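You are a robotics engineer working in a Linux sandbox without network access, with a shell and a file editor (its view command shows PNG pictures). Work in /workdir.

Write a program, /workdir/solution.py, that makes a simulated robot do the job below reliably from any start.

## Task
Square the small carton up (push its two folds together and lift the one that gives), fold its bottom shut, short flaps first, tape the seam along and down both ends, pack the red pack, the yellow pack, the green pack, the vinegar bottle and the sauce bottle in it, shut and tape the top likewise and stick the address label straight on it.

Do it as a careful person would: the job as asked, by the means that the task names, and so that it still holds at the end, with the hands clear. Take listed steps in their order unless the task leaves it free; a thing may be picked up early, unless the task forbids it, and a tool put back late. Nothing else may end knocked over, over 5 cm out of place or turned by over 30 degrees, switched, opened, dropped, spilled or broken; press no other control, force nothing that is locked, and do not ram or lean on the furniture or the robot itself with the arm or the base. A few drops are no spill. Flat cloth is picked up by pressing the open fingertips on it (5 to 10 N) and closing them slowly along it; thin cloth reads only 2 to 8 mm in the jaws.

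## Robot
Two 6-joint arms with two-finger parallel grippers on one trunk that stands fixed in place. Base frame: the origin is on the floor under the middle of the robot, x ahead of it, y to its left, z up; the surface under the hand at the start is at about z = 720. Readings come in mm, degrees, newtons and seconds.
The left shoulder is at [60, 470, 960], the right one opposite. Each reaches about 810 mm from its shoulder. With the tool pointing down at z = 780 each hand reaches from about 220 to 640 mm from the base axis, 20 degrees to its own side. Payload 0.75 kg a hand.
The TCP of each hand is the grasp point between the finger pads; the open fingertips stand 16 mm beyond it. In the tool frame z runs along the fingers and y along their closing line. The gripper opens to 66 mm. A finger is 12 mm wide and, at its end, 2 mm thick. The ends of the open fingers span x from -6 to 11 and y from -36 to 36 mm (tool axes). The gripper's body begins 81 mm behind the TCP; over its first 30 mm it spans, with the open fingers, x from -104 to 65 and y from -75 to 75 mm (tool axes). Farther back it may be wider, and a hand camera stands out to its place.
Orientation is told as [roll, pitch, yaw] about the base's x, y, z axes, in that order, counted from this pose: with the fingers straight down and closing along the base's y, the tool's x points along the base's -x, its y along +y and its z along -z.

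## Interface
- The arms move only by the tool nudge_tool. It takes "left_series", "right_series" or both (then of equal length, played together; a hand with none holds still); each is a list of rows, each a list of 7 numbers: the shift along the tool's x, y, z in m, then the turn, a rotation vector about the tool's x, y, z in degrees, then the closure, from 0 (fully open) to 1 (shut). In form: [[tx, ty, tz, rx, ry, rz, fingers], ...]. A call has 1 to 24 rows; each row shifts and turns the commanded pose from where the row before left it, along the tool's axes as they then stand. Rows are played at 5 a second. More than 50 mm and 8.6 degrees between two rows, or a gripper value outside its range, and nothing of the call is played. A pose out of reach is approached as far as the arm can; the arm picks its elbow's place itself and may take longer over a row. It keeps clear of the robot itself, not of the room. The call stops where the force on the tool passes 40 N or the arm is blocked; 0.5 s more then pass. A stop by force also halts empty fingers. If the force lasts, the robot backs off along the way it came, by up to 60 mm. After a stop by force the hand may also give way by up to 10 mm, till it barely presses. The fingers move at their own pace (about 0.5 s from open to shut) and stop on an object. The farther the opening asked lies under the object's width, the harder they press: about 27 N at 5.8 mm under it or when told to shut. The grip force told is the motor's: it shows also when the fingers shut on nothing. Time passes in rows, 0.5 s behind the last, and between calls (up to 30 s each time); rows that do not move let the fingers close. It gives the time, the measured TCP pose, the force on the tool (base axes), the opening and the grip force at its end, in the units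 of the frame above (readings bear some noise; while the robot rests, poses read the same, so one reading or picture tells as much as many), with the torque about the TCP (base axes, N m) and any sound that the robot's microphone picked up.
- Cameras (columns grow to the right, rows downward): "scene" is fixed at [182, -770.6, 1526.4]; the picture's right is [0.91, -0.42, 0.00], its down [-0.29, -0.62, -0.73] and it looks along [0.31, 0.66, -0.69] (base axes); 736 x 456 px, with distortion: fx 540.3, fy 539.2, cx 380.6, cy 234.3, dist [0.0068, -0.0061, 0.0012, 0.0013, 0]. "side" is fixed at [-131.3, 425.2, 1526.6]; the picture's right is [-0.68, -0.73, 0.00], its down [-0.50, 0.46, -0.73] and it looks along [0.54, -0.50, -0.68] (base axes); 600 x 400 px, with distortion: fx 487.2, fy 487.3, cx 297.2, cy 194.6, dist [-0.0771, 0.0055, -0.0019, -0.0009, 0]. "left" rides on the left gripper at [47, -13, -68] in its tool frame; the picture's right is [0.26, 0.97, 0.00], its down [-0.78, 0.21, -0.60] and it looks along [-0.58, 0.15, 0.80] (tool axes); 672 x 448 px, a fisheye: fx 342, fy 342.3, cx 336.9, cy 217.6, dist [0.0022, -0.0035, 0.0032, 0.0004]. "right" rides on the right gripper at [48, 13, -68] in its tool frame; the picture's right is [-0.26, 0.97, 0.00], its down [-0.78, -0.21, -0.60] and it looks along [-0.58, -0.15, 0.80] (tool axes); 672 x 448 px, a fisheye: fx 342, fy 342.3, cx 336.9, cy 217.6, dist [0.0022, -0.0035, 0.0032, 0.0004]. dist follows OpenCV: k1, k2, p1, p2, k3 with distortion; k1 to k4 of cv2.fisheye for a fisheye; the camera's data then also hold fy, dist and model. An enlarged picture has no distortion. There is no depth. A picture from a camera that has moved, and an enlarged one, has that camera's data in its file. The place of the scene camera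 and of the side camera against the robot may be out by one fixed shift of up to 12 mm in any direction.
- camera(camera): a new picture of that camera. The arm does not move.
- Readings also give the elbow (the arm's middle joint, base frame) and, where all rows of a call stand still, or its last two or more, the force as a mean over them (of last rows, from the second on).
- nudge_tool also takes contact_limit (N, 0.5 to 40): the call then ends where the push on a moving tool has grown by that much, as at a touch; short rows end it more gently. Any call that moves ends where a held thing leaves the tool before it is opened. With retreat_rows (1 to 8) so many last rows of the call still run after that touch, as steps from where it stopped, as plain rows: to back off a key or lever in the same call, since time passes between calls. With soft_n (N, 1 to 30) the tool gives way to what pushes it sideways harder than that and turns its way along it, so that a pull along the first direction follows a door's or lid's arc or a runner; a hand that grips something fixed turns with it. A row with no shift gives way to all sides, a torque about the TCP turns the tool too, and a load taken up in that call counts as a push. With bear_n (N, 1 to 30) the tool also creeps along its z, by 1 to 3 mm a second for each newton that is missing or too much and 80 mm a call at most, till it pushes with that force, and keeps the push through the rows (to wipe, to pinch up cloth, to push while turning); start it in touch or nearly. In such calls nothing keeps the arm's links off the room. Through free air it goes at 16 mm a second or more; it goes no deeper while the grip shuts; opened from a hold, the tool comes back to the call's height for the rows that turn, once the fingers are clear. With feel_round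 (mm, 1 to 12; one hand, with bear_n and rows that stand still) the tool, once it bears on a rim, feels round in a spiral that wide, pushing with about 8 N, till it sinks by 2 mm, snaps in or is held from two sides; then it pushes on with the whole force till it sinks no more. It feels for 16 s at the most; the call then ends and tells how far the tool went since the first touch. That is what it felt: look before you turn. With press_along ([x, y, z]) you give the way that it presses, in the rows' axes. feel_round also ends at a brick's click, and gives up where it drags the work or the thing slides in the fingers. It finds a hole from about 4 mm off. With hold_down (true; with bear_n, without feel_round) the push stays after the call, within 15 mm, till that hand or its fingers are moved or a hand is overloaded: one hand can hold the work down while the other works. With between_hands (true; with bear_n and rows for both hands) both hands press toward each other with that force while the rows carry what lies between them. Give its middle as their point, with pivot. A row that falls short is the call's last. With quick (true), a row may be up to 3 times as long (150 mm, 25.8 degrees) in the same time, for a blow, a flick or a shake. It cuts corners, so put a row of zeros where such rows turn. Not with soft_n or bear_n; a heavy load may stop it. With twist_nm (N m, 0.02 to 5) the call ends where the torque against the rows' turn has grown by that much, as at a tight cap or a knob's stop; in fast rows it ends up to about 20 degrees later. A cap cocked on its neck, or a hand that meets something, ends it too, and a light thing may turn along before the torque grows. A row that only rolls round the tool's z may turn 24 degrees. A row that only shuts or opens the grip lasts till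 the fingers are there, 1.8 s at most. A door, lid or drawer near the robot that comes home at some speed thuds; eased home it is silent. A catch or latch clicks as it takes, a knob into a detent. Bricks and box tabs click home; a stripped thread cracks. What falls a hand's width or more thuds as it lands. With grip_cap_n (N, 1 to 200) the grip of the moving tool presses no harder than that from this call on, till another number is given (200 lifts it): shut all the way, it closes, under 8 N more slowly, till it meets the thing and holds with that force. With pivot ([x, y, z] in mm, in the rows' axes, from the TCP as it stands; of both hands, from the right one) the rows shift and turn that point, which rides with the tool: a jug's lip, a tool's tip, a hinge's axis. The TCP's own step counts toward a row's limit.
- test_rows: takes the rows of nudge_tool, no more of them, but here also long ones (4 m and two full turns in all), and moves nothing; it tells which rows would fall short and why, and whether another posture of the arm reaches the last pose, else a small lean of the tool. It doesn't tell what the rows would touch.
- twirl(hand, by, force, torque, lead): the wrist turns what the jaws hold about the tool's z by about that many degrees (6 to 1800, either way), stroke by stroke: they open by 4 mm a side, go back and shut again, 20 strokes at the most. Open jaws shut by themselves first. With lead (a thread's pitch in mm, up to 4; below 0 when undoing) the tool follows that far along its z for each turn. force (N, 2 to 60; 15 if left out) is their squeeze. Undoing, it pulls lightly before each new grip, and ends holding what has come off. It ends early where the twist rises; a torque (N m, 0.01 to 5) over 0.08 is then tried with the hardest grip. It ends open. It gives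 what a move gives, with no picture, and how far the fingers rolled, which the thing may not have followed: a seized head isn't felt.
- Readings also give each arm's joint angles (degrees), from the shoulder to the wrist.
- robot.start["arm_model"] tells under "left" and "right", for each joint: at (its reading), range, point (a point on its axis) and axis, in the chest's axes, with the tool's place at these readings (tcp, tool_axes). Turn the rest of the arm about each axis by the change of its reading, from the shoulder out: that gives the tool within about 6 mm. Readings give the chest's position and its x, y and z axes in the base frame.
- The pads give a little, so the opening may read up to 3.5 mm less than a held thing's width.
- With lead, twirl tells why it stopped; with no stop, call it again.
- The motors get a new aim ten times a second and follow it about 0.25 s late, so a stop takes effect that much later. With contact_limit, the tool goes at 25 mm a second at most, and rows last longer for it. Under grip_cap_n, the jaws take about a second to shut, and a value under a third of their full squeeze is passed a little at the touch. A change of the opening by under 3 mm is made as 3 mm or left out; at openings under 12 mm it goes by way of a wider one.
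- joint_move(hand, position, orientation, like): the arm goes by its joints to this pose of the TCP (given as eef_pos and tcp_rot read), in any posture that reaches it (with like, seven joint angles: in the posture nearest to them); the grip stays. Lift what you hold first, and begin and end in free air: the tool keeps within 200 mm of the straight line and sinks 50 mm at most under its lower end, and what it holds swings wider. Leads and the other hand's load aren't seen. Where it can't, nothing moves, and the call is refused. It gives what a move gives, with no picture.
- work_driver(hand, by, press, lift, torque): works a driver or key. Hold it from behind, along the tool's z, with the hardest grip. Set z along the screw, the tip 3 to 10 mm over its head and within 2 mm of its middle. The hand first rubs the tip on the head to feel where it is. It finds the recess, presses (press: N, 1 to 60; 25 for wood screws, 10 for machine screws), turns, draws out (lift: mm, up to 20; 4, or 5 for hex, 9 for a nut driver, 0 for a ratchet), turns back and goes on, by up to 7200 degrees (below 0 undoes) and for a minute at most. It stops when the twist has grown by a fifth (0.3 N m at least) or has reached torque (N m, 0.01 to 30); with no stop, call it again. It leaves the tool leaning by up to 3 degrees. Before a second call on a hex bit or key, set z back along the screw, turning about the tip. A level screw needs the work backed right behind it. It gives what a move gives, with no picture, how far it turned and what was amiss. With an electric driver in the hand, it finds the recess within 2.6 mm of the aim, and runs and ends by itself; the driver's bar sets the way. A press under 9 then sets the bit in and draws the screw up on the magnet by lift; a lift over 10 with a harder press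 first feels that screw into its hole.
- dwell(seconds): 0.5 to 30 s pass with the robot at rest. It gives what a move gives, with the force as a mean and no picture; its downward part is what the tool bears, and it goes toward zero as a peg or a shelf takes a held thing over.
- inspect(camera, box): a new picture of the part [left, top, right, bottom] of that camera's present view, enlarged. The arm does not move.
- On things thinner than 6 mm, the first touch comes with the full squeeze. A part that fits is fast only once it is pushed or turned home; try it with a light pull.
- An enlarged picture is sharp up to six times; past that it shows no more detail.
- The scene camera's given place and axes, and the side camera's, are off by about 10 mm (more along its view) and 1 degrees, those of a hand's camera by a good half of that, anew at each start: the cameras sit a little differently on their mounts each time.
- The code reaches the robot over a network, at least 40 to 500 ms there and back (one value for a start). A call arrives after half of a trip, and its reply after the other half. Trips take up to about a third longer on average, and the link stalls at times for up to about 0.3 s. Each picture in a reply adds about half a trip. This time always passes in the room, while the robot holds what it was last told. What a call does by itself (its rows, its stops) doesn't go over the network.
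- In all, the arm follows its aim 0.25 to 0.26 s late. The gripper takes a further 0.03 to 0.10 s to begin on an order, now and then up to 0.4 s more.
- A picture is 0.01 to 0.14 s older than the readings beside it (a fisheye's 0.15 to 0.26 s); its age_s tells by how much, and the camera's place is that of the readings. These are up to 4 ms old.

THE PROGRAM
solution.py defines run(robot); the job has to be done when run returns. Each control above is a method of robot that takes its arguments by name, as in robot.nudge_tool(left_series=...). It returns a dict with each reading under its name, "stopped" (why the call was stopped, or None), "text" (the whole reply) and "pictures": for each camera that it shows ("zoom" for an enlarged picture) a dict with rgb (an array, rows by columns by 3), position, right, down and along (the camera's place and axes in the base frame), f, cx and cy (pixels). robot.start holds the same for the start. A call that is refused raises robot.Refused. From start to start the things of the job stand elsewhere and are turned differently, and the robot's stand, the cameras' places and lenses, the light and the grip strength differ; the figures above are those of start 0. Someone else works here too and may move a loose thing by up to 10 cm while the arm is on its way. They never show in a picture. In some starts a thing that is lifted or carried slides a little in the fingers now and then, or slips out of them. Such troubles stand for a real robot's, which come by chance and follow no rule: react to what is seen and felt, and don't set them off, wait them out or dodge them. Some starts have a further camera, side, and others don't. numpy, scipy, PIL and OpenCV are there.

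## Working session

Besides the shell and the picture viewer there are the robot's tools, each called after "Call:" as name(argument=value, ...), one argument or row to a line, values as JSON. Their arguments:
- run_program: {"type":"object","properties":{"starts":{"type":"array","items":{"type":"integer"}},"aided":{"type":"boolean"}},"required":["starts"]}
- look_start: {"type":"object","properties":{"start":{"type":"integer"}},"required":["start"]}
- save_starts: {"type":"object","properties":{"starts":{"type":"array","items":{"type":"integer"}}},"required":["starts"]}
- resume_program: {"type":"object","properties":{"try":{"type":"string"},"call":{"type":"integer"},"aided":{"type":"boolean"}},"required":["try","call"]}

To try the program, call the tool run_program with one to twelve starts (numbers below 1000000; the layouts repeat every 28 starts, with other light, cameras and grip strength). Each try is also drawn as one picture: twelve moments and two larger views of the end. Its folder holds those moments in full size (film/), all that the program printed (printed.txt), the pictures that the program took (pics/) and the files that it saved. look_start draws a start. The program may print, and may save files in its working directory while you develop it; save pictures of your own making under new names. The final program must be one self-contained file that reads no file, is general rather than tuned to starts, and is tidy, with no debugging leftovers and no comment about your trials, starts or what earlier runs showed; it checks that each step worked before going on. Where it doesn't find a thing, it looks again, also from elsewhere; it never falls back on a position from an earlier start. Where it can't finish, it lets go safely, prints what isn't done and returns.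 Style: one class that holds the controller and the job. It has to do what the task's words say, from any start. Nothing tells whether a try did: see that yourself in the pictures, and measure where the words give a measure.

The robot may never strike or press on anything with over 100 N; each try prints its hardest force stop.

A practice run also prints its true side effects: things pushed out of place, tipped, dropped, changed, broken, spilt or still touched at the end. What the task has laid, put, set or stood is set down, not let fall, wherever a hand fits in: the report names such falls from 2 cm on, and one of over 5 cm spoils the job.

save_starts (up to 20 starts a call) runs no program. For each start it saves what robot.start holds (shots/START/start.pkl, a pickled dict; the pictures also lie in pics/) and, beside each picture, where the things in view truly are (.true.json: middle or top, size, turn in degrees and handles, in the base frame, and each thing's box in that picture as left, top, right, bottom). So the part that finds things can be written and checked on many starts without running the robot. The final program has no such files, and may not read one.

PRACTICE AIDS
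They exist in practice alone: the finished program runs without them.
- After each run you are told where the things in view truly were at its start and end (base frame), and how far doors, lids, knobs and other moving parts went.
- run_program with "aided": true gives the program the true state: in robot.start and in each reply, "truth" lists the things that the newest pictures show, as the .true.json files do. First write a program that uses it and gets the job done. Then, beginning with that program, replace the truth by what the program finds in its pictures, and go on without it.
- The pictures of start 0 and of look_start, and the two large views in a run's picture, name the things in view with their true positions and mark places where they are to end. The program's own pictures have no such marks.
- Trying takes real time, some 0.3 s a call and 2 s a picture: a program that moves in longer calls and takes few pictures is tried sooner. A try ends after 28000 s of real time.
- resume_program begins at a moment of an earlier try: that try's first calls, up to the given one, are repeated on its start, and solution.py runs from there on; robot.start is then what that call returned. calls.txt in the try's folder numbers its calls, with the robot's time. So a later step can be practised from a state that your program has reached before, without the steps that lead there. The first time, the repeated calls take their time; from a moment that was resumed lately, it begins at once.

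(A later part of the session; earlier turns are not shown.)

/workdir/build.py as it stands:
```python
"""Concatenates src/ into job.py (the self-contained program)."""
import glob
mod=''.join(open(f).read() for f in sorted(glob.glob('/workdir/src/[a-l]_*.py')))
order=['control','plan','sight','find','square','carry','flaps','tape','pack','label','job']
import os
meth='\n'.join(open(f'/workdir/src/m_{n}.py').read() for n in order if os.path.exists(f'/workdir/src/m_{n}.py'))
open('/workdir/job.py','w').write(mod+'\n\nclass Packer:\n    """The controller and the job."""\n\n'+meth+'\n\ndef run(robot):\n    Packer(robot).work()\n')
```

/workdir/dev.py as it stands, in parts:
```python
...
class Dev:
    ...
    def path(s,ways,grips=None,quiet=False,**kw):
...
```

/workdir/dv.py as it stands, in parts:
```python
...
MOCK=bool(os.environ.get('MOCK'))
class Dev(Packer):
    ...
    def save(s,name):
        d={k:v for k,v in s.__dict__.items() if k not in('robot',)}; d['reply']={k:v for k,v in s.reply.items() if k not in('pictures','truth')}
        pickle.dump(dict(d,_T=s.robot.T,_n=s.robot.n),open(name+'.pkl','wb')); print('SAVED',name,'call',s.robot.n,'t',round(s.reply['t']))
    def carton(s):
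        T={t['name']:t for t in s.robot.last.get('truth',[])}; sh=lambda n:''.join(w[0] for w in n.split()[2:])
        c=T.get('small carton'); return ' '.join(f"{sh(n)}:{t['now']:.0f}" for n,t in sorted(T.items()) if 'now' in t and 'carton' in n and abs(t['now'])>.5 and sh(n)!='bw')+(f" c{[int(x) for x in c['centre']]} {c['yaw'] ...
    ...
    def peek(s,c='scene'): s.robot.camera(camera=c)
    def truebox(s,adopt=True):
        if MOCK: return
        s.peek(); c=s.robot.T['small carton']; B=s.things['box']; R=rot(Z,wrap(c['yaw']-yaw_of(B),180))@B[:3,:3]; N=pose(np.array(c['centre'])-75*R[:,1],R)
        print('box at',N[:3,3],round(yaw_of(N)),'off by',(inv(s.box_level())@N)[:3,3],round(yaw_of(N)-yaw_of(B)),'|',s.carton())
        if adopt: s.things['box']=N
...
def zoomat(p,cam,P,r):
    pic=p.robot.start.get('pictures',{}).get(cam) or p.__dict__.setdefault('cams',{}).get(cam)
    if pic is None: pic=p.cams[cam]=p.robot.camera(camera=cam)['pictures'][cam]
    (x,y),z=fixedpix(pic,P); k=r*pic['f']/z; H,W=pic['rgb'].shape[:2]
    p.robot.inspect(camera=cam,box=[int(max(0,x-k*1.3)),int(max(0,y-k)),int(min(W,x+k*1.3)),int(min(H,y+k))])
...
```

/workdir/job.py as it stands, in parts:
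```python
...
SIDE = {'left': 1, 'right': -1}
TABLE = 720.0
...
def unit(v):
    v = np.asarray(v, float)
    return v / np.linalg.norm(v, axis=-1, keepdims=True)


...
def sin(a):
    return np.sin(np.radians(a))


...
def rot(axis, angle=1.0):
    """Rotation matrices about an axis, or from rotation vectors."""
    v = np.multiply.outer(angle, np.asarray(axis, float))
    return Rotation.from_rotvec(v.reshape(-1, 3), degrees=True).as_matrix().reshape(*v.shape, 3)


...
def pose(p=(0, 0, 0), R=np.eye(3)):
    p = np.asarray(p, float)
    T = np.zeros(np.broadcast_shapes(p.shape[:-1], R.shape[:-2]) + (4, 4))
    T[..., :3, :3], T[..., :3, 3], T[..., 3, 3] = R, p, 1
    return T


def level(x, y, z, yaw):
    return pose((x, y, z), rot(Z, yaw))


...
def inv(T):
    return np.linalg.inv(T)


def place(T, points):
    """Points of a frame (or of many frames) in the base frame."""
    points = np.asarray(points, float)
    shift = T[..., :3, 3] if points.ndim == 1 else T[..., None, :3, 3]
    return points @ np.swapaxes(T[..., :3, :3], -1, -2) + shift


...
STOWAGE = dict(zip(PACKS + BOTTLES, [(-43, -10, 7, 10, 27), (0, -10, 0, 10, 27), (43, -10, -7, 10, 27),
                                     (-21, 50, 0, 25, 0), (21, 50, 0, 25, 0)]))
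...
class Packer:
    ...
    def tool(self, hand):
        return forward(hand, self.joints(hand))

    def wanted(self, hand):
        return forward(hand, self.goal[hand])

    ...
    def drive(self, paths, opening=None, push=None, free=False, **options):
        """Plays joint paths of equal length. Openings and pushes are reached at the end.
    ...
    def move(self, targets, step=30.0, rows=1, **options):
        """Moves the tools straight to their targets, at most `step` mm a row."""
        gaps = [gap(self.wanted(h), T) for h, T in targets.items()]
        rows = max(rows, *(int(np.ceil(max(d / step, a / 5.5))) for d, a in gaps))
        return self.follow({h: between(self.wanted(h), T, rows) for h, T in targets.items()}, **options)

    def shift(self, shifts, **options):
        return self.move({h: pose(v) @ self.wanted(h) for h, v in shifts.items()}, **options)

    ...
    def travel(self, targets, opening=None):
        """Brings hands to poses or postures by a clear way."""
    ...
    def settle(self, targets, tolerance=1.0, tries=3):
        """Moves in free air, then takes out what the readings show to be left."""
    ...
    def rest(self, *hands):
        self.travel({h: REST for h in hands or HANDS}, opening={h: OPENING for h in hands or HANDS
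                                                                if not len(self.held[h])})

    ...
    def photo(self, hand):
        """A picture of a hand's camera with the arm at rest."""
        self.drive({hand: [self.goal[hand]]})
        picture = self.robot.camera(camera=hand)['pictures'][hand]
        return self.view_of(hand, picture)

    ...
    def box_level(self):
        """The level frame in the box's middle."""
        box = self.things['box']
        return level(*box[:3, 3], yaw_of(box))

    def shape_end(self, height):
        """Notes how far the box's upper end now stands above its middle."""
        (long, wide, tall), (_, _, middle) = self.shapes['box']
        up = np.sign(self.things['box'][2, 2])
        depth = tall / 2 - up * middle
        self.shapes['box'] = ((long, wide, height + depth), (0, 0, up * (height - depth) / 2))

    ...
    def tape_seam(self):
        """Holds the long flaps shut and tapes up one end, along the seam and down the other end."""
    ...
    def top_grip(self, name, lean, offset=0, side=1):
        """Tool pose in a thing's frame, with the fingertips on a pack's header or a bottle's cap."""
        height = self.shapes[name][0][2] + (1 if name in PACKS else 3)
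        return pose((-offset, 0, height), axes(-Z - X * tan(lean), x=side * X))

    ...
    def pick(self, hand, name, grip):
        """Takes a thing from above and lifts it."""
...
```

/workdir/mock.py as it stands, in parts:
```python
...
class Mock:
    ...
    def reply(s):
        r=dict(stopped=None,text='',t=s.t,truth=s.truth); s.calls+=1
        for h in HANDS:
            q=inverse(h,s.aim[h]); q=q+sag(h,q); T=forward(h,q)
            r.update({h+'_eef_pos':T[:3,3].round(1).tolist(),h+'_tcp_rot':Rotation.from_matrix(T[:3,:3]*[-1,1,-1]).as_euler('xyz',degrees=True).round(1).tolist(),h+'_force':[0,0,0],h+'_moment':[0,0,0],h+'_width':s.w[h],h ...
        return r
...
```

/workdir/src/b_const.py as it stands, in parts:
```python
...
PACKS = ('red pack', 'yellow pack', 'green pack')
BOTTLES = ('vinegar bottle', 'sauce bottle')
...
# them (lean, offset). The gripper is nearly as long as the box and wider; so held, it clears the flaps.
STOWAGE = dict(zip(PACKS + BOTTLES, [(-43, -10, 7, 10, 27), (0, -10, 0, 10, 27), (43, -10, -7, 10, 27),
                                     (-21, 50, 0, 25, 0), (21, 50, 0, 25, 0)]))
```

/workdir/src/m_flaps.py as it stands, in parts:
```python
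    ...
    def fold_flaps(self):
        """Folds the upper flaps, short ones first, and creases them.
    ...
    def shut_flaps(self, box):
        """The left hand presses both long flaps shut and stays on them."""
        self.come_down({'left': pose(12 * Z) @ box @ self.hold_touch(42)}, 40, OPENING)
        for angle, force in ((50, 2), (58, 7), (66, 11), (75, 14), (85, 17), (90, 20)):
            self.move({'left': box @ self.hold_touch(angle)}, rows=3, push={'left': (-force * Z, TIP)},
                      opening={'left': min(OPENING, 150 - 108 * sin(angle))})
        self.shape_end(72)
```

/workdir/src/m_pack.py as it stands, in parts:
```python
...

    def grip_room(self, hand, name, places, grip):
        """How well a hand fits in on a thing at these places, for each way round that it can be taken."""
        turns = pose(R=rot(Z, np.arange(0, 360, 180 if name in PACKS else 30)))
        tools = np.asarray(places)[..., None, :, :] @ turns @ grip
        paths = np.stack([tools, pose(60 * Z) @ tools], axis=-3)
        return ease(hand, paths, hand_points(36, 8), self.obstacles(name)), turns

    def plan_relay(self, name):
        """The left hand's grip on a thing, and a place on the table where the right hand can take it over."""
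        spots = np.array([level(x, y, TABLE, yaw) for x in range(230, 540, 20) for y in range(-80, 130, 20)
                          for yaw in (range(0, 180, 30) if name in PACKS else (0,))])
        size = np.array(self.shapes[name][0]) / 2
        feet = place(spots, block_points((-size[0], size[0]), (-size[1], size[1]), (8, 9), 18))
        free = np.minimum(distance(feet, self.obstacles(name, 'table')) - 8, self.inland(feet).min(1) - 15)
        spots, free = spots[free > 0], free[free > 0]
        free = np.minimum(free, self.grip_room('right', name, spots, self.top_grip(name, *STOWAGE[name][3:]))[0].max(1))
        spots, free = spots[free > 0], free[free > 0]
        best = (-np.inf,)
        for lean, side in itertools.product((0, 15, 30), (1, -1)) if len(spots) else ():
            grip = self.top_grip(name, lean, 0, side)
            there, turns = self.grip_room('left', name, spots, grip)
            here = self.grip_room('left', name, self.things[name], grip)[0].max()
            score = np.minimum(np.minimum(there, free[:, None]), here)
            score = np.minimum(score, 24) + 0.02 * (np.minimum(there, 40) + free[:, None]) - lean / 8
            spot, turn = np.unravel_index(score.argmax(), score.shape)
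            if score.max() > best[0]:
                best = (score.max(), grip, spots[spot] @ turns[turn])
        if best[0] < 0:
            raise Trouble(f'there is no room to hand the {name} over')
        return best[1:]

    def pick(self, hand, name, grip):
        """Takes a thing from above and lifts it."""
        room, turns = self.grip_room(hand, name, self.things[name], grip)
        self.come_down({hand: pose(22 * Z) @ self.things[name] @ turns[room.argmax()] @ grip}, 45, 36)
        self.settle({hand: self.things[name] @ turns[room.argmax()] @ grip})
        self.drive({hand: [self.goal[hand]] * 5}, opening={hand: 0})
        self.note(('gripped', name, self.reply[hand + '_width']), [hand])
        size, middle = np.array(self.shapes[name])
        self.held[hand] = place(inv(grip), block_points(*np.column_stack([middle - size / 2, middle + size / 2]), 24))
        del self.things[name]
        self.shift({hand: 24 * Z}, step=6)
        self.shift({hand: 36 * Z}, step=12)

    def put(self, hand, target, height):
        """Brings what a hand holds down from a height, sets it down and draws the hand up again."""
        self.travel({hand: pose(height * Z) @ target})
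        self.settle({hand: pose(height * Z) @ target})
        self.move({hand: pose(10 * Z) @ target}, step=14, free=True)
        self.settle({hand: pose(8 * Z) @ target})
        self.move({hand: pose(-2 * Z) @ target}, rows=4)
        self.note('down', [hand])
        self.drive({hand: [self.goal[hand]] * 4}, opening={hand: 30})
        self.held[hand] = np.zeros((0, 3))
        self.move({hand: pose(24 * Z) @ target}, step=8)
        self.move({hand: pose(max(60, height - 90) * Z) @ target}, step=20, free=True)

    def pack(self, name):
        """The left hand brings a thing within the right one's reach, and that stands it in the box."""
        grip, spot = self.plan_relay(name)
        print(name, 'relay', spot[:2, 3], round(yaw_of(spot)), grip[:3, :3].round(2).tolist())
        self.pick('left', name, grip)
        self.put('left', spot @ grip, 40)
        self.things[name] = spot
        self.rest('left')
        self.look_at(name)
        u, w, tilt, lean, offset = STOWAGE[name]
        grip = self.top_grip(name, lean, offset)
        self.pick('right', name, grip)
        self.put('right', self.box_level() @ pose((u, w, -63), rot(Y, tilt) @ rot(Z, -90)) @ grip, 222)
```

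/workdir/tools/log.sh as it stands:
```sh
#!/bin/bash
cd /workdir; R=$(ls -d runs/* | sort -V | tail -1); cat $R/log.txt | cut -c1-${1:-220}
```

```bash
cd /workdir; tools/log.sh 200 | cut -c1-200
```

```text
((226, 156, np.float64(216.0)), (0, 0, np.float64(36.0))) [[   0.7   -0.7    0.   363.2]
 [  -0.7   -0.7    0.  -114.3]
 [   0.    -0.    -1.   864. ]
 [   0.     0.     0.     1. ]]
box at [ 363.2 -114.3  864. ] -42 off by [0. 0. 0.] 0 | bbf:90 fbf:90 ftf:1 lbf:90 rbf:90 rw:88 c[313, -170, 864] -42 90
carry [ 395.6 -112.1  -65. ] -90 21 {'left': (65, 30.0, -60.0, np.int64(-1)), 'right': (54, 0, 0, np.int64(1))}
squeezed t426 l e[-0.7  3.8 -1.1] F[-16  -3  -1] r e[ 1.3  1.  -0.5] F[13 -1  3] | bbf:90 fbf:90 lbf:90 lw:88 rbf:90 rw:88 c[314, -173, 864] -42 90
lifted t427 l e[-0.3  1.6  4.8] F[-12   0   4] r e[ 1.5  0.3 -1.5] F[13  0  3] | bbf:90 fbf:90 lbf:90 lw:88 rbf:90 rw:88 c[316, -172, 882] -42 90
2 t429 l e[-1.1 -2.4 -3.6] F[-9 -4 -3] r e[0.8 1.4 1.7] F[15  4 -2] | bbf:90 fbf:90 lbf:90 lw:88 rbf:90 rw:88 c[321, -162, 930] -47 113
8 t431 l e[-0.1 -5.1 -1.4] F[-11  -1   1] r e[ 1.5 -0.5 -1.1] F[17  5 -1] | bbf:90 fbf:90 lbf:90 lw:88 rbf:90 rw:88 c[335, -149, 949] -53 135
14 t433 l e[-0.9 -5.8 -1.8] F[-17  -1   1] r e[ 0.6 -0.2  1.2] F[13  0  2] | bbf:90 fbf:90 lbf:90 lw:88 rbf:90 rw:88 c[359, -131, 937] -58 157
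20 t434 l e[ 0.2 -4.6 -1.2] F[-18  -3   2] r e[1.7 0.6 1.3] F[13  2 -1] | fbf:90 lbf:90 lw:88 rbf:90 rw:88 c[392, -117, 895] -64 178
down t436 l e[ 2.5 -2.4  2.9] F[-16  -2   4] r e[4.  0.2 1.7] F[14 -1  1] | fbf:90 lbf:90 lw:88 rbf:90 rw:88 c[395, -118, 876] -64 180
carry [ 358. -110.  -40.] -90 11 {'left': (58, 30.0, -60.0, np.int64(-1)), 'right': (54, 0, 25, np.int64(1))}
squeezed t459 l e[ 0.4  1.8 -2.9] F[-16   2   1] r e[ 2.5 -0.1 -0.7] F[17 -1 -4] | ftf:1 lbf:90 lw:88 rbf:90 rw:88 c[398, -115, 875] -66 180
lifted t460 l e[-1.5 -3.4 -4. ] F[-8 -5 -1] r e[ 0.4 -1.8  1.9] F[12 -3  0] | ftf:1 lbf:90 lw:88 rbf:90 rw:88 c[396, -113, 892] -67 179
2 t462 l e[-2.1  4.7 -4.7] F[-11   0  -4] r e[-0.8  1.5  1.2] F[10 -4  0] | fbf:90 ftf:1 lbf:90 lw:88 rbf:90 rw:88 c[411, -96, 910] -60 158
8 t464 l e[-0.1  3.2 -2.8] F[-6 -1 -4] r e[1.5 1.5 2.8] F[11 -5  0] | fbf:90 ftf:1 lbf:90 lw:88 rbf:90 rw:88 c[420, -80, 903] -53 135
14 t466 l e[-0.2  3.1  0.2] F[-11   0   2] r e[1.3 0.5 2.1] F[10 -5  1] | fbf:90 ftf:1 lbf:90 lw:88 rbf:90 rw:88 c[420, -65, 872] -47 112
20 t468 l e[-0.2  5.2 -0.3] F[-9  1  1] r e[1.1 1.6 2.9] F[ 9 -5  1] | fbf:90 ftf:1 lbf:90 lw:88 rbf:90 rw:88 c[410, -54, 820] -40 90
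down t469 l e[-1.3  1.1 -3.3] F[-16   3   2] r e[-0.4  3.1  2.4] F[10 -3  2] | fbf:90 ftf:1 lbf:90 lw:88 rbf:90 rw:88 c[408, -53, 796] -39 90
box at [ 361.8 -112.1  790. ] -38 off by [ 4.3  0.8 -2. ] 2 | btf:1 ftf:1 rw:88 c[408, -53, 790] -38 90
SAVED s6 call 319 t 482
   red pack is off by [-0.  0.  0.] 0 tilt 0
red pack relay [290.  80.] 90 [[0.97, 0.0, -0.26], [0.0, -1.0, -0.0], [-0.26, 0.0, -0.97]]
('gripped', 'red pack', 3.0) t495 l e[ 1.1  0.7 -0.4] F[2 0 0] | btf:1 ftf:1 rw:88 c[408, -53, 790] -38 90
down t506 l e[ 0.6 -0.4  2.5] F[-1  0  7] | bbf:90 btf:1 fbf:90 ftf:1 lbf:90 lw:88 rbf:90 c[408, -53, 790] -38 90
   red pack is off by [-1. -4.  0.] 0 tilt 0
('gripped', 'red pack', 3.0) t527 r e[-1.   0.7  4. ] F[ 3 -8 -1] | bbf:90 btf:1 fbf:90 ftf:1 lbf:90 lw:88 c[408, -53, 790] -38 90
down t542 r e[-0.1  3.2  6.1] F[1 1 9] | bbf:90 btf:1 fbf:90 ftf:1 lbf:90 lw:88 c[408, -53, 790] -38 90
  => red pack [ 32.3   7.6 -46. ] 56.0 86 btf:1 ftf:1 lbf:90 lw:88 rw:88 c[408, -53, 790] -38 90
SAVED s7r call 371 t 550
   yellow pack is off by [-0.  0.  0.] 0 tilt 0
yellow pack relay [290.  80.] 90 [[0.97, 0.0, -0.26], [0.0, -1.0, -0.0], [-0.26, 0.0, -0.97]]
('gripped', 'yellow pack', 3.0) t562 l e[1.3 1.2 2.1] F[0 0 0] | btf:1 ftf:1 lw:88 c[408, -53, 790] -38 90
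down t574 l e[-0.5  0.5  1.4] F[0 0 4] | bbf:90 btf:1 fbf:90 ftf:1 lbf:90 lw:88 c[408, -53, 790] -38 90
   yellow pack is off by [ 2. -4.  0.] 0 tilt 0
Traceback (most recent call last):
  File "/workdir/dv.py", line 71, in run
    try: f(robot)
         ~^^^^^^^
  File "solution.py", line 10, in run
    p.look_at(n); p.pack(n);
                  ~~~~~~^^^
  File "/workdir/job.py", line 1238, in pack
    self.pick('right', name, grip)
    ~~~~~~~~~^^^^^^^^^^^^^^^^^^^^^
  File "/workdir/job.py", line 1204, in pick
    self.come_down({hand: pose(22 * Z) @ self.things[name] @ turns[room.argmax()] @ grip}, 45, 36)
    ~~~~~~~~~~~~~~^^^^^^^^^^^^^^^^^^^^^^^^^^^^^^^^^^^^^^^^^^^^^^^^^^^^^^^^^^^^^^^^^^^^^^^^^^^^^^^^
  File "/workdir/job.py", line 987, in come_down
    self.travel(above, opening=dict.fromkeys(targets, opening))
    ~~~~~~~~~~~^^^^^^^^^^^^^^^^^^^^^^^^^^^^^^^^^^^^^^^^^^^^^^^^
  File "/workdir/job.py", line 598, in travel
    raise Trouble('a place is out of reach')
job.Trouble: a place is out of reach
```

View /workdir/runs/085_start13/film.png

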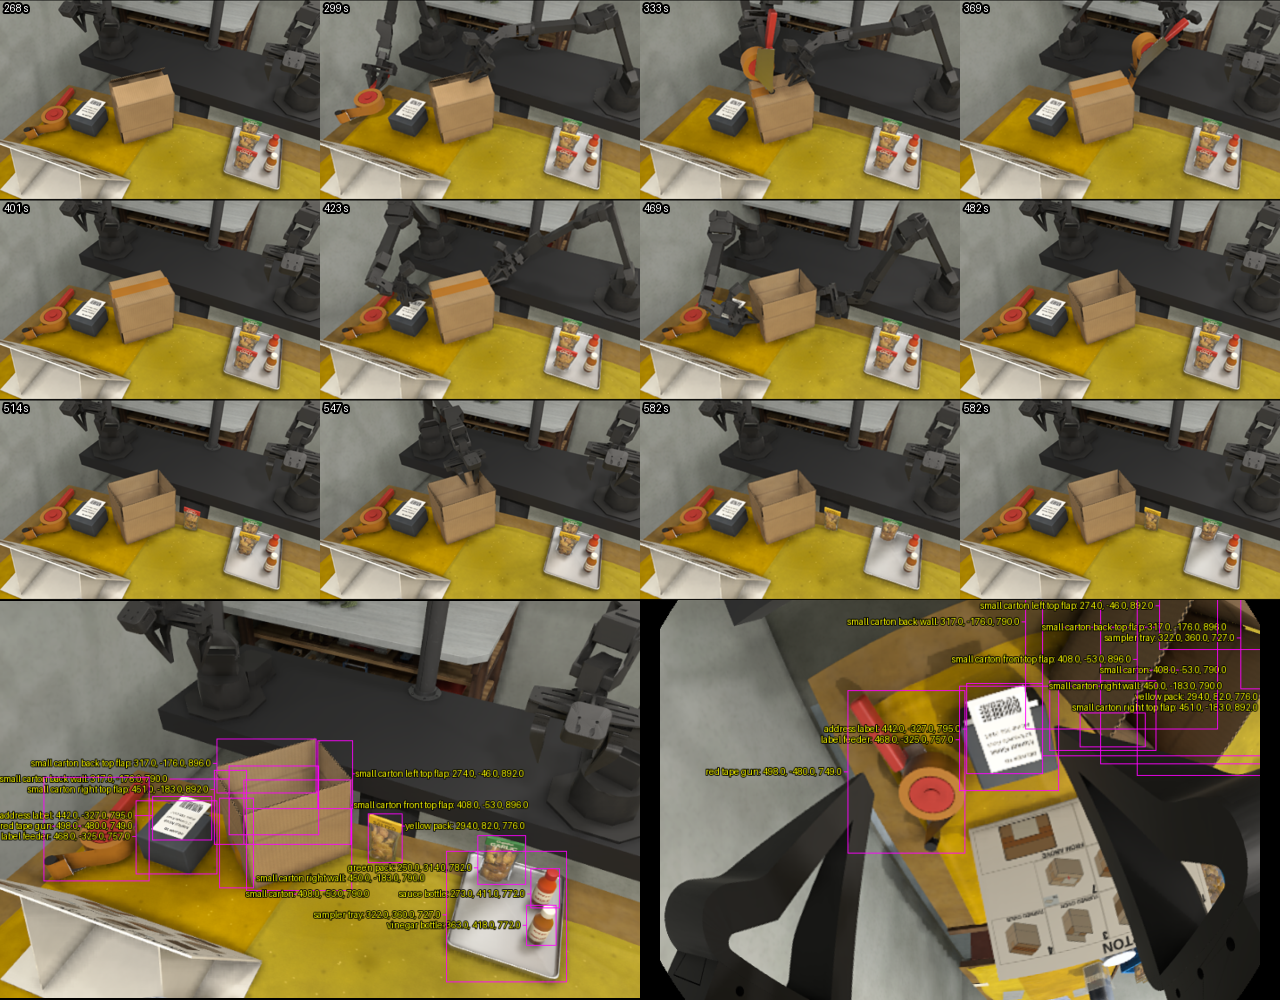

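```bash
cd /workdir; cat > solution.py <<'EOF'
import sys; sys.path.insert(0,'/workdir')
from dv import *
@guard
def run(robot):
    p=Dev(robot,'/workdir/runs/085_start13/s6.pkl')
    if MOCK: p.robot.r.aim=dict(p.aim)
    n='red pack'; h='left'
    def tell(tag,S):
        t={t['name']:t for t in p.robot.last.get('truth',[])}.get(n)
        if t: print(tag,place(inv(S),t['centre']),t['yaw'],t['tilt'],t['foot_top_z'],'e',(p.tool(h)-p.wanted(h))[:3,3],'F',p.reply[h+'_force'],p.reply[h+'_width'])
    S=level(340,170,TABLE,90)
    for tilt,off,lean,low in ((4,27,10,0),(7,27,10,0),(7,27,10,-6),(10,27,10,0),(13,0,0,0),(16,0,0,0)):
        p.look_at(n)
        if not MOCK and p.robot.T[n]['tilt']>5: break
        g=p.top_grip(n,lean,off); p.pick(h,n,g); tell('held',p.tool(h)@inv(g))
        T=S@pose(17*sin(tilt)*Z,rot(X,tilt))@g
        p.travel({h:pose(40*Z)@T}); p.settle({h:pose(8*Z)@T}); p.peek(); tell('above',p.tool(h)@inv(g))
        p.move({h:pose(low*Z)@T},rows=4); tell(('down',tilt),S)
        if tilt==4 and not MOCK: zoomat(p,'side',S[:3,3]+50*Z,80); zoomat(p,'scene',S[:3,3]+50*Z,80); p.peek()
        p.drive({h:[p.goal[h]]*4},opening={h:40}); tell('open',S)
        p.held[h]=np.zeros((0,3)); p.shift({h:24*Z},step=8); tell('up',S); p.shift({h:30*Z}); p.things[n]=S
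EOF
python3 mock.py 13 | tail -3 | cut -c1-200
```

```text
open [156. -60.  62.] 91.0 0 [726.0, 838.0] e [-3.7  3.  -8.3] F [0, 0, 0] 40.0
up [156. -60.  62.] 91.0 0 [726.0, 838.0] e [ 2.1 -0.8  5. ] F [0, 0, 0] 40.0
start 13 calls 162 pics 6 t 200
```

Call:
resume_program(
  try="085_start13",
  call=319,
  aided=true,
)

```text
start 13: the program ran to its end; ended at 660 s after 123 calls; force stops 0; side effects: none; picture: runs/086_start13/film.png
truly, at the start (base frame, mm): small carton middle [396.0, 50.0, 722.0], turned -91.0 degrees; red pack middle [400.0, 326.0, 782.0], turned 91.0 degrees; small carton inside top [334.0, 52.0, 798.0], turned -91.0 degrees; yellow pack middle [325.0, 320.0, 782.0], turned 94.0 degrees; green pack middle [250.0, 314.0, 782.0], turned 97.0 degrees; vinegar bottle middle [363.0, 418.0, 772.0], turned 94.0 degrees; sauce bottle middle [273.0, 411.0, 772.0], turned 94.0 degrees; address label middle [442.0, -327.0, 795.0], turned -86.0 degrees; small carton front bottom flap middle [289.0, 53.0, 722.0], turned to 0.0 degrees (shut 90.0, open 0.0); small carton left bottom flap middle [294.0, 88.0, 728.0], turned to 0.0 degrees (shut 90.0, open 0.0); small carton back bottom flap middle [286.0, -97.0, 731.0], turned to 0.0 degrees (shut 90.0, open 0.0); small carton left wall middle [396.0, 85.0, 728.0], turned to 2.0 degrees (shut 90.0, open 0.0); small carton back wall middle [392.0, -100.0, 731.0], turned to 178.0 degrees (shut 90.0, open 0.0); small carton right bottom flap middle [289.0, -132.0, 724.0], turned to -0.0 degrees (shut 90.0, open 0.0); sampler tray middle [322.0, 360.0, 727.0], turned 94.0 degrees; small carton right wall middle [391.0, -135.0, 724.0], turned to 2.0 degrees (shut 90.0, open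 0.0)
truly, at the end (base frame, mm): small carton middle [408.0, -53.0, 790.0], turned -38.0 degrees; red pack middle [417.0, 170.0, 737.0], turned 94.0 degrees; yellow pack middle [325.0, 320.0, 782.0], turned 94.0 degrees; green pack middle [250.0, 314.0, 782.0], turned 97.0 degrees; vinegar bottle middle [363.0, 418.0, 772.0], turned 94.0 degrees; sauce bottle middle [273.0, 411.0, 772.0], turned 94.0 degrees; address label middle [442.0, -327.0, 795.0], turned -86.0 degrees; small carton front top flap middle [408.0, -53.0, 896.0], turned to 0.9 degrees (shut 90.0, open 0.0); small carton left top flap middle [274.0, -46.0, 892.0], turned to -0.0 degrees (shut 90.0, open 0.0); sampler tray middle [322.0, 360.0, 727.0], turned 94.0 degrees; small carton left wall middle [274.0, -46.0, 790.0], turned to 88.4 degrees (shut 90.0, open 0.0); small carton back top flap middle [317.0, -176.0, 896.0], turned to 0.9 degrees (shut 90.0, open 0.0); small carton left bottom flap middle [305.0, -68.0, 726.0], turned to 89.8 degrees (shut 90.0, open 0.0); small carton right top flap middle [451.0, -183.0, 892.0], turned to -0.0 degrees (shut 90.0, open 0.0); small carton back wall middle [317.0, -176.0, 790.0], turned to 91.6 degrees (shut 90.0, open 0.0); small carton back bottom flap middle [340.0, -146.0, 722.0], turned to 90.1 degrees (shut 90.0, open 0.0)
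truly, parts that move: small carton front bottom flap turns from 90 (shut) to 0 (open) degrees: 0 at the start, 0 to 90.3 on the way, 90.1 at the end; small carton left bottom flap turns from 90 (shut) to 0 (open) degrees: 0 at the start, 0 to 90 on the way, 89.8 at the end; small carton back bottom flap turns from 90 (shut) to 0 (open) degrees: 0 at the start, 0 to 90.3 on the way, 90.1 at the end; small carton left wall turns from 90 (shut) to 0 (open) degrees: 2 at the start, 2 to 88.4 on the way, 88.4 at the end; small carton back wall turns from 90 (shut) to 0 (open) degrees: 178 at the start, 91.6 to 178 on the way, 91.6 at the end; small carton right bottom flap turns from 90 (shut) to 0 (open) degrees: -0 at the start, -0 to 90 on the way, 89.8 at the end; small carton right wall turns from 90 (shut) to 0 (open) degrees: 2 at the start, 2 to 88.4 on the way, 88.4 at the end; small carton front top flap turns from 90 (shut) to 0 (open) degrees: 0.9 at the start, 0.9 to 0.9 on the way, 0.9 at the end
```

```bash
cd /workdir; tools/log.sh 200 | cut -c1-170; ls runs/086_start13/pics | grep -i zoom
```

```text
   red pack is off by [-0.  0.  0.] 0 tilt 0
('gripped', 'red pack', 3.0) t490 l e[-0.8  0.8 -0.9] F[0 0 5] | btf:1 ftf:1 rw:88 c[408, -53, 790] -38 90
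held [ 0.6  4.8 56.8] 90.0 0 [787.0, 899.0] e [ 1.2 -1.5  0.2] F [-0.3, -0.2, -2.6] 3.0
above [-2.6 -4.1 57.9] -91.0 4 [730.0, 844.0] e [-0.2  0.4  0.2] F [1.2, -1.2, 2.4] 3.0
('down', 4) [-2. -8. 60.] -91.0 4 [722.0, 837.0] e [-0.4 -0.1  1. ] F [0.4, -0.6, 1.8] 3.0
open [-3. -4. 56.] -91.0 0 [720.0, 832.0] e [-1.  -0.3 -0.2] F [0.5, -0.2, 1.8] 40.3
up [-3. -4. 56.] -91.0 0 [720.0, 832.0] e [-2.3 -1.1  0.4] F [-0.3, -1.3, -2.4] 40.3
   red pack is off by [-3. -4.  0.] -1 tilt 0
('gripped', 'red pack', 3.0) t523 l e[1.6 0.4 1.4] F[1 0 1] | btf:1 fbf:90 ftf:1 lbf:90 lw:88 c[408, -53, 790] -38 90
held [-1.7  4.1 54.8] -92.0 0 [779.0, 892.0] e [-3.1 -0.7  0.2] F [0.3, -0.5, -2.7] 3.0
above [-3.9 -4.5 56. ] 89.0 7 [727.0, 843.0] e [-0.4 -0.1 -0.1] F [-3.3, 3.4, -0.1] 3.0
('down', 7) [ -4. -11.  58.] 89.0 7 [720.0, 836.0] e [-0.2  0.5  0.4] F [0.7, -0.4, 2.0] 3.0
open [-4. -5. 56.] 90.0 0 [720.0, 832.0] e [-0.7  0.7 -0.4] F [-0.7, -1.2, 1.2] 40.3
up [-4. -5. 56.] 90.0 0 [720.0, 832.0] e [ 0.   1.7 -1.1] F [-1.1, -0.2, -3.3] 40.3
   red pack is off by [-4. -5.  0.] 0 tilt 0
('gripped', 'red pack', 3.0) t554 l e[-0.3  0.9  0.9] F[0 0 0] | btf:1 fbf:90 ftf:1 lbf:90 lw:88 c[408, -53, 790] -38 90
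held [ 0.8  3.8 55.9] 90.0 0 [784.0, 897.0] e [0.7 0.1 3.9] F [-0.1, 0.3, -3.6] 3.0
above [-1.7 -4.1 56.4] -91.0 6 [728.0, 843.0] e [ 1.6 -0.4 -0.6] F [1.9, -1.6, -0.5] 3.0
('down', 7) [ -4. -10.  57.] -90.0 7 [719.0, 835.0] e [-1.4 -1.9  4.5] F [1.6, -0.9, 8.0] 3.0
open [-4. -2. 56.] -89.0 0 [720.0, 832.0] e [-2.4 -1.1  1. ] F [-0.3, 0.3, 2.3] 40.3
up [-4. -2. 56.] -89.0 0 [720.0, 832.0] e [-1.  -1.1 -0.1] F [-0.5, -0.4, -3.5] 40.3
   red pack is off by [-4. -2.  0.] 1 tilt 0
('gripped', 'red pack', 3.0) t584 l e[-0.7 -0.2 -0.3] F[-2  0  5] | btf:1 fbf:90 ftf:1 lbf:90 lw:88 c[408, -53, 790] -38 90
held [ 0.1  4.5 56.8] -89.0 0 [779.0, 892.0] e [-0.6 -1.3 -0.6] F [0.1, -0.9, -3.1] 3.0
above [-2.6 -4.2 57.4] 90.0 10 [727.0, 844.0] e [-0.2 -0.4 -0.8] F [4.2, -3.9, -1.5] 3.0
('down', 10) [ -3. -14.  60.] 89.0 10 [721.0, 838.0] e [-0.5  0.   1.1] F [0.3, -0.8, 1.3] 3.0
open [-3. -5. 56.] 90.0 1 [720.0, 833.0] e [-0.8  0.2  0.6] F [0.2, -0.8, 1.3] 40.3
up [-3. -4. 56.] 90.0 0 [720.0, 832.0] e [-0.6  0.4  0.8] F [0.2, -0.1, -2.7] 40.3
   red pack is off by [-3. -4.  0.] 0 tilt 0
('gripped', 'red pack', 3.0) t614 l e[-1.8  0.2 -2.9] F[-3  1  1] | bbf:90 btf:1 fbf:90 ftf:1 lbf:90 lw:88 c[408, -53, 790] -38 90
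held [ 0.6  3.8 58.8] 89.0 0 [782.0, 894.0] e [ 0.2 -0.5 -0.8] F [-0.2, 0.8, -3.1] 3.0
above [-1.3 -4.2 59.9] -91.0 13 [731.0, 848.0] e [ 0.5 -0.6 -0.2] F [2.5, -1.3, 1.3] 3.0
('down', 13) [ -1. -17.  61.] -91.0 13 [722.0, 840.0] e [-0.6  0.5 -0.8] F [-0.2, 0.0, 0.9] 3.0
open [-1. -8. 57.] -91.0 4 [720.0, 834.0] e [-0.7  0.7 -1.4] F [-0.9, 0.3, 1.3] 40.3
up [-1. -4. 56.] -91.0 0 [720.0, 832.0] e [ 0.4 -0.3 -1.8] F [-0.4, -0.1, -2.2] 40.3
   red pack is off by [-1. -4.  0.] -1 tilt 0
('gripped', 'red pack', 3.0) t642 l e[-2.2 -0.1 -0.4] F[-3  1  4] | bbf:90 btf:1 fbf:90 ftf:1 lbf:90 lw:88 c[408, -53, 790] -38 90
held [ 0.5  3.8 57.1] -92.0 0 [778.0, 891.0] e [-1.5 -0.6 -2. ] F [-0.5, 0.3, -3.7] 3.0
above [-1.8 -3.6 58.1] 89.0 16 [728.0, 846.0] e [-0.4 -0.2 -0.5] F [3.4, -2.7, -0.1] 3.0
('down', 16) [  0. -20.  59.] 89.0 16 [720.0, 838.0] e [ 0.5  1.1 -0.6] F [0.2, -0.3, 1.5] 3.0
open [  0. -28.  57.] 89.0 25 [719.0, 836.0] e [ 0.2  1.4 -1.9] F [-0.9, 1.3, 1.6] 40.3
up [  2. -79.  18.] 92.0 104 [706.0, 770.0] e [ 2.2  0.1 -3.2] F [0.2, -0.7, -2.3] 40.3
385_zoom.json
385_zoom.png
386_zoom.json
386_zoom.png
```

```bash
cd /workdir; python3 - <<'EOF'
s=open('src/b_const.py').read()
s=s.replace("[(-43, -10, 7, 10, 27), (0, -10, 0, 10, 27), (43, -10, -7, 10, 27),","[(-53, -10, 9, 10, 27), (0, -10, 0, 10, 27), (53, -10, -9, 10, 27),")
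open('src/b_const.py','w').write(s)
s=open('src/m_pack.py').read()
s=s.replace("pose(60 * Z) @ tools], axis=-3)","pose(70 * Z) @ tools], axis=-3)").replace("@ grip}, 45, 36)","@ grip}, 25, 36)")
s=s.replace("self.shift({hand: 36 * Z}, step=12)","self.shift({hand: 20 * Z}, step=10)")
s=s.replace("self.move({hand: pose(-2 * Z) @ target}, rows=4)","self.move({hand: pose(-Z) @ target}, rows=4)").replace("opening={hand: 30})","opening={hand: 34})")
s=s.replace("pose((u, w, -63), rot(Y, tilt)","pose((u, w, -64 + abs(tilt) / 3), rot(Y, tilt)").replace("max(60, height - 90)","max(50, height - 90)")
open('src/m_pack.py','w').write(s)
s=open('src/m_flaps.py').read()
s=s.replace("shape_end(72)","shape_end(70)")
open('src/m_flaps.py','w').write(s)
EOF
python3 build.py; cat > solution.py <<'EOF'
import sys; sys.path.insert(0,'/workdir')
from dv import *
@guard
def run(robot):
    p=Dev(robot,'/workdir/runs/085_start13/s6.pkl')
    if MOCK: p.robot.r.aim=dict(p.aim)
    for n in PACKS+BOTTLES:
        p.look_at(n); p.pack(n); 
        if not MOCK: 
            v=p.photo('right'); p.peek(); t=p.robot.T.get(n); print('  =>',n,place(inv(p.box_level()),t['centre']),t['yaw'],t['tilt'],p.carton())
        p.rest('right')
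    p.truebox(); p.save('s7')
    p.fold_flaps(); p.rest(); p.truebox(); p.save('s8')
    p.tape_seam(); p.rest(); p.truebox(); p.save('s9')
EOF
python3 mock.py 13 | tail -3 | cut -c1-220
```

```text
away t563 roller [-139.5  -83.    73.6] F [0 0 0] w 0.0 | lw:2 rw:2 c[396, 50, 722] -91 0
SAVED s9 call 828 t 600
start 13 calls 484 pics 25 t 600
```

Call:
resume_program(
  try="085_start13",
  call=319,
  aided=true,
)

```text
start 13: the program ran to its end; ended at 511 s after 22 calls; force stops 0; side effects: none; picture: runs/087_start13/film.png
truly, at the start (base frame, mm): small carton middle [396.0, 50.0, 722.0], turned -91.0 degrees; red pack middle [400.0, 326.0, 782.0], turned 91.0 degrees; small carton inside top [334.0, 52.0, 798.0], turned -91.0 degrees; yellow pack middle [325.0, 320.0, 782.0], turned 94.0 degrees; green pack middle [250.0, 314.0, 782.0], turned 97.0 degrees; vinegar bottle middle [363.0, 418.0, 772.0], turned 94.0 degrees; sauce bottle middle [273.0, 411.0, 772.0], turned 94.0 degrees; address label middle [442.0, -327.0, 795.0], turned -86.0 degrees; small carton front bottom flap middle [289.0, 53.0, 722.0], turned to 0.0 degrees (shut 90.0, open 0.0); small carton left bottom flap middle [294.0, 88.0, 728.0], turned to 0.0 degrees (shut 90.0, open 0.0); small carton back bottom flap middle [286.0, -97.0, 731.0], turned to 0.0 degrees (shut 90.0, open 0.0); small carton left wall middle [396.0, 85.0, 728.0], turned to 2.0 degrees (shut 90.0, open 0.0); small carton back wall middle [392.0, -100.0, 731.0], turned to 178.0 degrees (shut 90.0, open 0.0); small carton right bottom flap middle [289.0, -132.0, 724.0], turned to -0.0 degrees (shut 90.0, open 0.0); sampler tray middle [322.0, 360.0, 727.0], turned 94.0 degrees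; small carton right wall middle [391.0, -135.0, 724.0], turned to 2.0 degrees (shut 90.0, open 0.0)
truly, at the end (base frame, mm): small carton middle [408.0, -53.0, 790.0], turned -38.0 degrees; red pack middle [297.0, 79.0, 776.0], turned 60.0 degrees; yellow pack middle [325.0, 320.0, 782.0], turned 94.0 degrees; green pack middle [250.0, 314.0, 782.0], turned 97.0 degrees; vinegar bottle middle [363.0, 418.0, 772.0], turned 94.0 degrees; sauce bottle middle [273.0, 411.0, 772.0], turned 94.0 degrees; address label middle [442.0, -327.0, 795.0], turned -86.0 degrees; small carton back top flap middle [317.0, -176.0, 896.0], turned to 0.9 degrees (shut 90.0, open 0.0); small carton right top flap middle [451.0, -183.0, 892.0], turned to -0.0 degrees (shut 90.0, open 0.0); small carton back wall middle [317.0, -176.0, 790.0], turned to 91.6 degrees (shut 90.0, open 0.0); small carton left top flap middle [274.0, -46.0, 892.0], turned to -0.0 degrees (shut 90.0, open 0.0); sampler tray middle [322.0, 360.0, 727.0], turned 94.0 degrees; small carton front top flap middle [408.0, -53.0, 896.0], turned to 0.9 degrees (shut 90.0, open 0.0); label feeder middle [468.0, -325.0, 757.0], turned -86.0 degrees; small carton right wall middle [450.0, -183.0, 790.0], turned to 88.4 degrees (shut 90.0, open 0.0); red tape gun middle [498.0, -480.0, 749.0], turned 10.0 degrees
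truly, parts that move: small carton front bottom flap turns from 90 (shut) to 0 (open) degrees: 0 at the start, 0 to 90.1 on the way, 90.1 at the end; small carton left bottom flap turns from 90 (shut) to 0 (open) degrees: 0 at the start, 0 to 0 on the way, 0 at the end; small carton back bottom flap turns from 90 (shut) to 0 (open) degrees: 0 at the start, 0 to 90.1 on the way, 90.1 at the end; small carton left wall turns from 90 (shut) to 0 (open) degrees: 2 at the start, 2 to 88.4 on the way, 88.4 at the end; small carton back wall turns from 90 (shut) to 0 (open) degrees: 178 at the start, 91.6 to 178 on the way, 91.6 at the end; small carton right bottom flap turns from 90 (shut) to 0 (open) degrees: -0 at the start, -0 to 89.8 on the way, 89.8 at the end; small carton right wall turns from 90 (shut) to 0 (open) degrees: 2 at the start, 2 to 88.4 on the way, 88.4 at the end; small carton back top flap turns from 90 (shut) to 0 (open) degrees: 0.9 at the start, 0.9 to 0.9 on the way, 0.9 at the end
```

```bash
cd /workdir; tools/log.sh 200 | sed 's/ bbf:90//;s/ fbf:90//;s/ lbf:90//;s/ rbf:90//;s/ [lr]w:88//g' | cut -c1-170 | grep -v gripped
```

```text
   red pack is off by [-0.  0.  0.] 0 tilt 0
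red pack relay [290.  80.] 60 [[1.0, 0.0, -0.0], [0.0, -1.0, -0.0], [-0.0, 0.0, -1.0]]
down t503 l e[1.9 0.8 4. ] F[2 0 8] | btf:1 ftf:1 c[408, -53, 790] -38 90
   red pack is off by [ 2.6 -6.6  0. ] 0 tilt 0
Traceback (most recent call last):
  File "/workdir/dv.py", line 71, in run
    try: f(robot)
         ~^^^^^^^
  File "solution.py", line 8, in run
    p.look_at(n); p.pack(n);
                  ~~~~~~^^^
  File "/workdir/job.py", line 1238, in pack
    self.pick('right', name, grip)
    ~~~~~~~~~^^^^^^^^^^^^^^^^^^^^^
  File "/workdir/job.py", line 1204, in pick
    self.come_down({hand: pose(22 * Z) @ self.things[name] @ turns[room.argmax()] @ grip}, 25, 36)
    ~~~~~~~~~~~~~~^^^^^^^^^^^^^^^^^^^^^^^^^^^^^^^^^^^^^^^^^^^^^^^^^^^^^^^^^^^^^^^^^^^^^^^^^^^^^^^^
  File "/workdir/job.py", line 987, in come_down
    self.travel(above, opening=dict.fromkeys(targets, opening))
    ~~~~~~~~~~~^^^^^^^^^^^^^^^^^^^^^^^^^^^^^^^^^^^^^^^^^^^^^^^^
  File "/workdir/job.py", line 598, in travel
    raise Trouble('a place is out of reach')
job.Trouble: a place is out of reach
```

```bash
cd /workdir; python3 - <<'EOF'
s=open('src/m_pack.py').read()
s=s.replace('''    def grip_room(self, hand, name, places, grip):''','''    def grip_room(self, hand, name, places, grip, spare=0):''')
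s=s.replace('''        paths = np.stack([tools, pose(70 * Z) @ tools], axis=-3)
''','''        farther = spare * unit(tools[..., :3, 3] - [60, 470 * SIDE[hand], 800])
        paths = np.stack([tools, pose(55 * Z + farther) @ tools], axis=-3)
''')
s=s.replace('''        free = np.minimum(free, self.grip_room('right', name, spots, self.top_grip(name, *STOWAGE[name][3:]))[0].max(1))
''','''        taking = self.top_grip(name, *STOWAGE[name][3:])
        free = np.minimum(free, self.grip_room('right', name, spots, taking, 20)[0].max(1))
''')
s=s.replace("self.grip_room('left', name, spots, grip)","self.grip_room('left', name, spots, grip, 10)").replace("self.grip_room('left', name, self.things[name], grip)","self.grip_room('left', name, self.things[name], grip, 10)")
open('src/m_pack.py','w').write(s)
EOF
python3 build.py; python3 mock.py 13 | grep -E "relay|Trouble|start" | cut -c1-220
```

```text
red pack relay [290.  60.] 60 [[0.97, 0.0, -0.26], [0.0, -1.0, -0.0], [-0.26, 0.0, -0.97]]
yellow pack relay [290.  60.] 60 [[0.97, 0.0, -0.26], [0.0, -1.0, -0.0], [-0.26, 0.0, -0.97]]
green pack relay [290.  60.] 60 [[0.97, 0.0, -0.26], [0.0, -1.0, -0.0], [-0.26, 0.0, -0.97]]
    raise Trouble('no clear way for the ' + next(iter(postures)) + ' arm')
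job.Trouble: no clear way for the right arm
start 13 calls 179 pics 0 t 205
```

Call:
resume_program(
  try="085_start13",
  call=319,
  aided=true,
)

```text
start 13: the program ran to its end; ended at 595 s after 85 calls; force stops 0; side effects: mini yellow is still touched; picture: runs/088_start13/film.png
truly, at the start (base frame, mm): small carton middle [396.0, 50.0, 722.0], turned -91.0 degrees; red pack middle [400.0, 326.0, 782.0], turned 91.0 degrees; small carton inside top [334.0, 52.0, 798.0], turned -91.0 degrees; yellow pack middle [325.0, 320.0, 782.0], turned 94.0 degrees; green pack middle [250.0, 314.0, 782.0], turned 97.0 degrees; vinegar bottle middle [363.0, 418.0, 772.0], turned 94.0 degrees; sauce bottle middle [273.0, 411.0, 772.0], turned 94.0 degrees; address label middle [442.0, -327.0, 795.0], turned -86.0 degrees; small carton front bottom flap middle [289.0, 53.0, 722.0], turned to 0.0 degrees (shut 90.0, open 0.0); small carton left bottom flap middle [294.0, 88.0, 728.0], turned to 0.0 degrees (shut 90.0, open 0.0); small carton back bottom flap middle [286.0, -97.0, 731.0], turned to 0.0 degrees (shut 90.0, open 0.0); small carton left wall middle [396.0, 85.0, 728.0], turned to 2.0 degrees (shut 90.0, open 0.0); small carton back wall middle [392.0, -100.0, 731.0], turned to 178.0 degrees (shut 90.0, open 0.0); small carton right bottom flap middle [289.0, -132.0, 724.0], turned to -0.0 degrees (shut 90.0, open 0.0); sampler tray middle [322.0, 360.0, 727.0], turned 94.0 degrees; small carton right wall middle [391.0, -135.0, 724.0], turned to 2.0 degrees (shut 90.0, open 0.0)
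truly, at the end (base frame, mm): small carton middle [408.0, -53.0, 790.0], turned -38.0 degrees; red pack middle [316.0, -90.0, 783.0], turned 48.0 degrees; yellow pack middle [300.0, 56.0, 816.0], turned 59.0 degrees; green pack middle [250.0, 314.0, 782.0], turned 97.0 degrees; vinegar bottle middle [363.0, 418.0, 772.0], turned 94.0 degrees; sauce bottle middle [273.0, 411.0, 772.0], turned 94.0 degrees; address label middle [442.0, -327.0, 795.0], turned -86.0 degrees; small carton left top flap middle [274.0, -46.0, 892.0], turned to -0.0 degrees (shut 90.0, open 0.0); small carton left wall middle [274.0, -46.0, 790.0], turned to 88.4 degrees (shut 90.0, open 0.0); small carton front top flap middle [408.0, -53.0, 896.0], turned to 0.9 degrees (shut 90.0, open 0.0); small carton front bottom flap middle [385.0, -83.0, 722.0], turned to 90.1 degrees (shut 90.0, open 0.0); small carton back top flap middle [317.0, -176.0, 896.0], turned to 0.9 degrees (shut 90.0, open 0.0); small carton back wall middle [317.0, -176.0, 790.0], turned to 91.6 degrees (shut 90.0, open 0.0); small carton back bottom flap middle [340.0, -146.0, 722.0], turned to 90.0 degrees (shut 90.0, open 0.0); small carton right top flap middle [451.0, -183.0, 892.0], turned to -0.0 degrees (shut 90.0, open 0.0); small carton right bottom flap middle [420.0, -161.0, 725.0], turned to 89.8 degrees (shut 90.0, open 0.0)
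truly, parts that move: small carton front bottom flap turns from 90 (shut) to 0 (open) degrees: 0 at the start, 0 to 90.1 on the way, 90.1 at the end; small carton left bottom flap turns from 90 (shut) to 0 (open) degrees: 0 at the start, 0 to 89.8 on the way, 89.8 at the end; small carton back bottom flap turns from 90 (shut) to 0 (open) degrees: 0 at the start, 0 to 90.1 on the way, 90 at the end; small carton left wall turns from 90 (shut) to 0 (open) degrees: 2 at the start, 2 to 88.4 on the way, 88.4 at the end; small carton back wall turns from 90 (shut) to 0 (open) degrees: 178 at the start, 91.6 to 178 on the way, 91.6 at the end; small carton right bottom flap turns from 90 (shut) to 0 (open) degrees: -0 at the start, -0 to 89.8 on the way, 89.8 at the end; small carton right wall turns from 90 (shut) to 0 (open) degrees: 2 at the start, 2 to 88.4 on the way, 88.4 at the end; small carton back top flap turns from 90 (shut) to 0 (open) degrees: 0.9 at the start, 0.9 to 0.9 on the way, 0.9 at the end
```

```bash
cd /workdir; tools/log.sh 200 | sed 's/ bbf:90//;s/ fbf:90//;s/ lbf:90//;s/ rbf:90//;s/ [lr]w:88//g' | cut -c1-170 | grep -v gripped
```

```text
   red pack is off by [-0.  0.  0.] 0 tilt 0
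red pack relay [290.  60.] 60 [[0.97, 0.0, -0.26], [0.0, -1.0, -0.0], [-0.26, 0.0, -0.97]]
down t503 l e[-0.6 -0.2 -0.5] F[0 0 1] | btf:1 ftf:1 c[408, -53, 790] -38 90
   red pack is off by [ 1.1 -4.   0. ] -1 tilt 0
down t544 r e[-1.3 -0.6 -0.4] F[-1 -1  1] | btf:1 ftf:1 c[408, -53, 790] -38 90
  => red pack [-49.7 -10.8  -7. ] 48.0 0 btf:1 ftf:1 c[408, -53, 790] -38 90
   yellow pack is off by [-0.  0.  0.] 0 tilt 0
yellow pack relay [290.  60.] 60 [[0.97, 0.0, -0.26], [0.0, -1.0, -0.0], [-0.26, 0.0, -0.97]]
down t572 l e[0.2 0.4 0.2] F[-1  1  1] | btf:1 ftf:1 c[408, -53, 790] -38 90
   yellow pack is off by [ 3.  -5.2  0. ] -1 tilt 0
Traceback (most recent call last):
  File "/workdir/dv.py", line 71, in run
    try: f(robot)
         ~^^^^^^^
  File "solution.py", line 8, in run
    p.look_at(n); p.pack(n);
                  ~~~~~~^^^
  File "/workdir/job.py", line 1241, in pack
    self.put('right', self.box_level() @ pose((u, w, -64 + abs(tilt) / 3), rot(Y, tilt) @ rot(Z, -90)) @ grip, 222)
    ~~~~~~~~^^^^^^^^^^^^^^^^^^^^^^^^^^^^^^^^^^^^^^^^^^^^^^^^^^^^^^^^^^^^^^^^^^^^^^^^^^^^^^^^^^^^^^^^^^^^^^^^^^^^^^^
  File "/workdir/job.py", line 1218, in put
    self.travel({hand: pose(height * Z) @ target})
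    ~~~~~~~~~~~^^^^^^^^^^^^^^^^^^^^^^^^^^^^^^^^^^^
  File "/workdir/job.py", line 604, in travel
    raise Trouble('no clear way for the ' + next(iter(postures)) + ' arm')
job.Trouble: no clear way for the right arm
```

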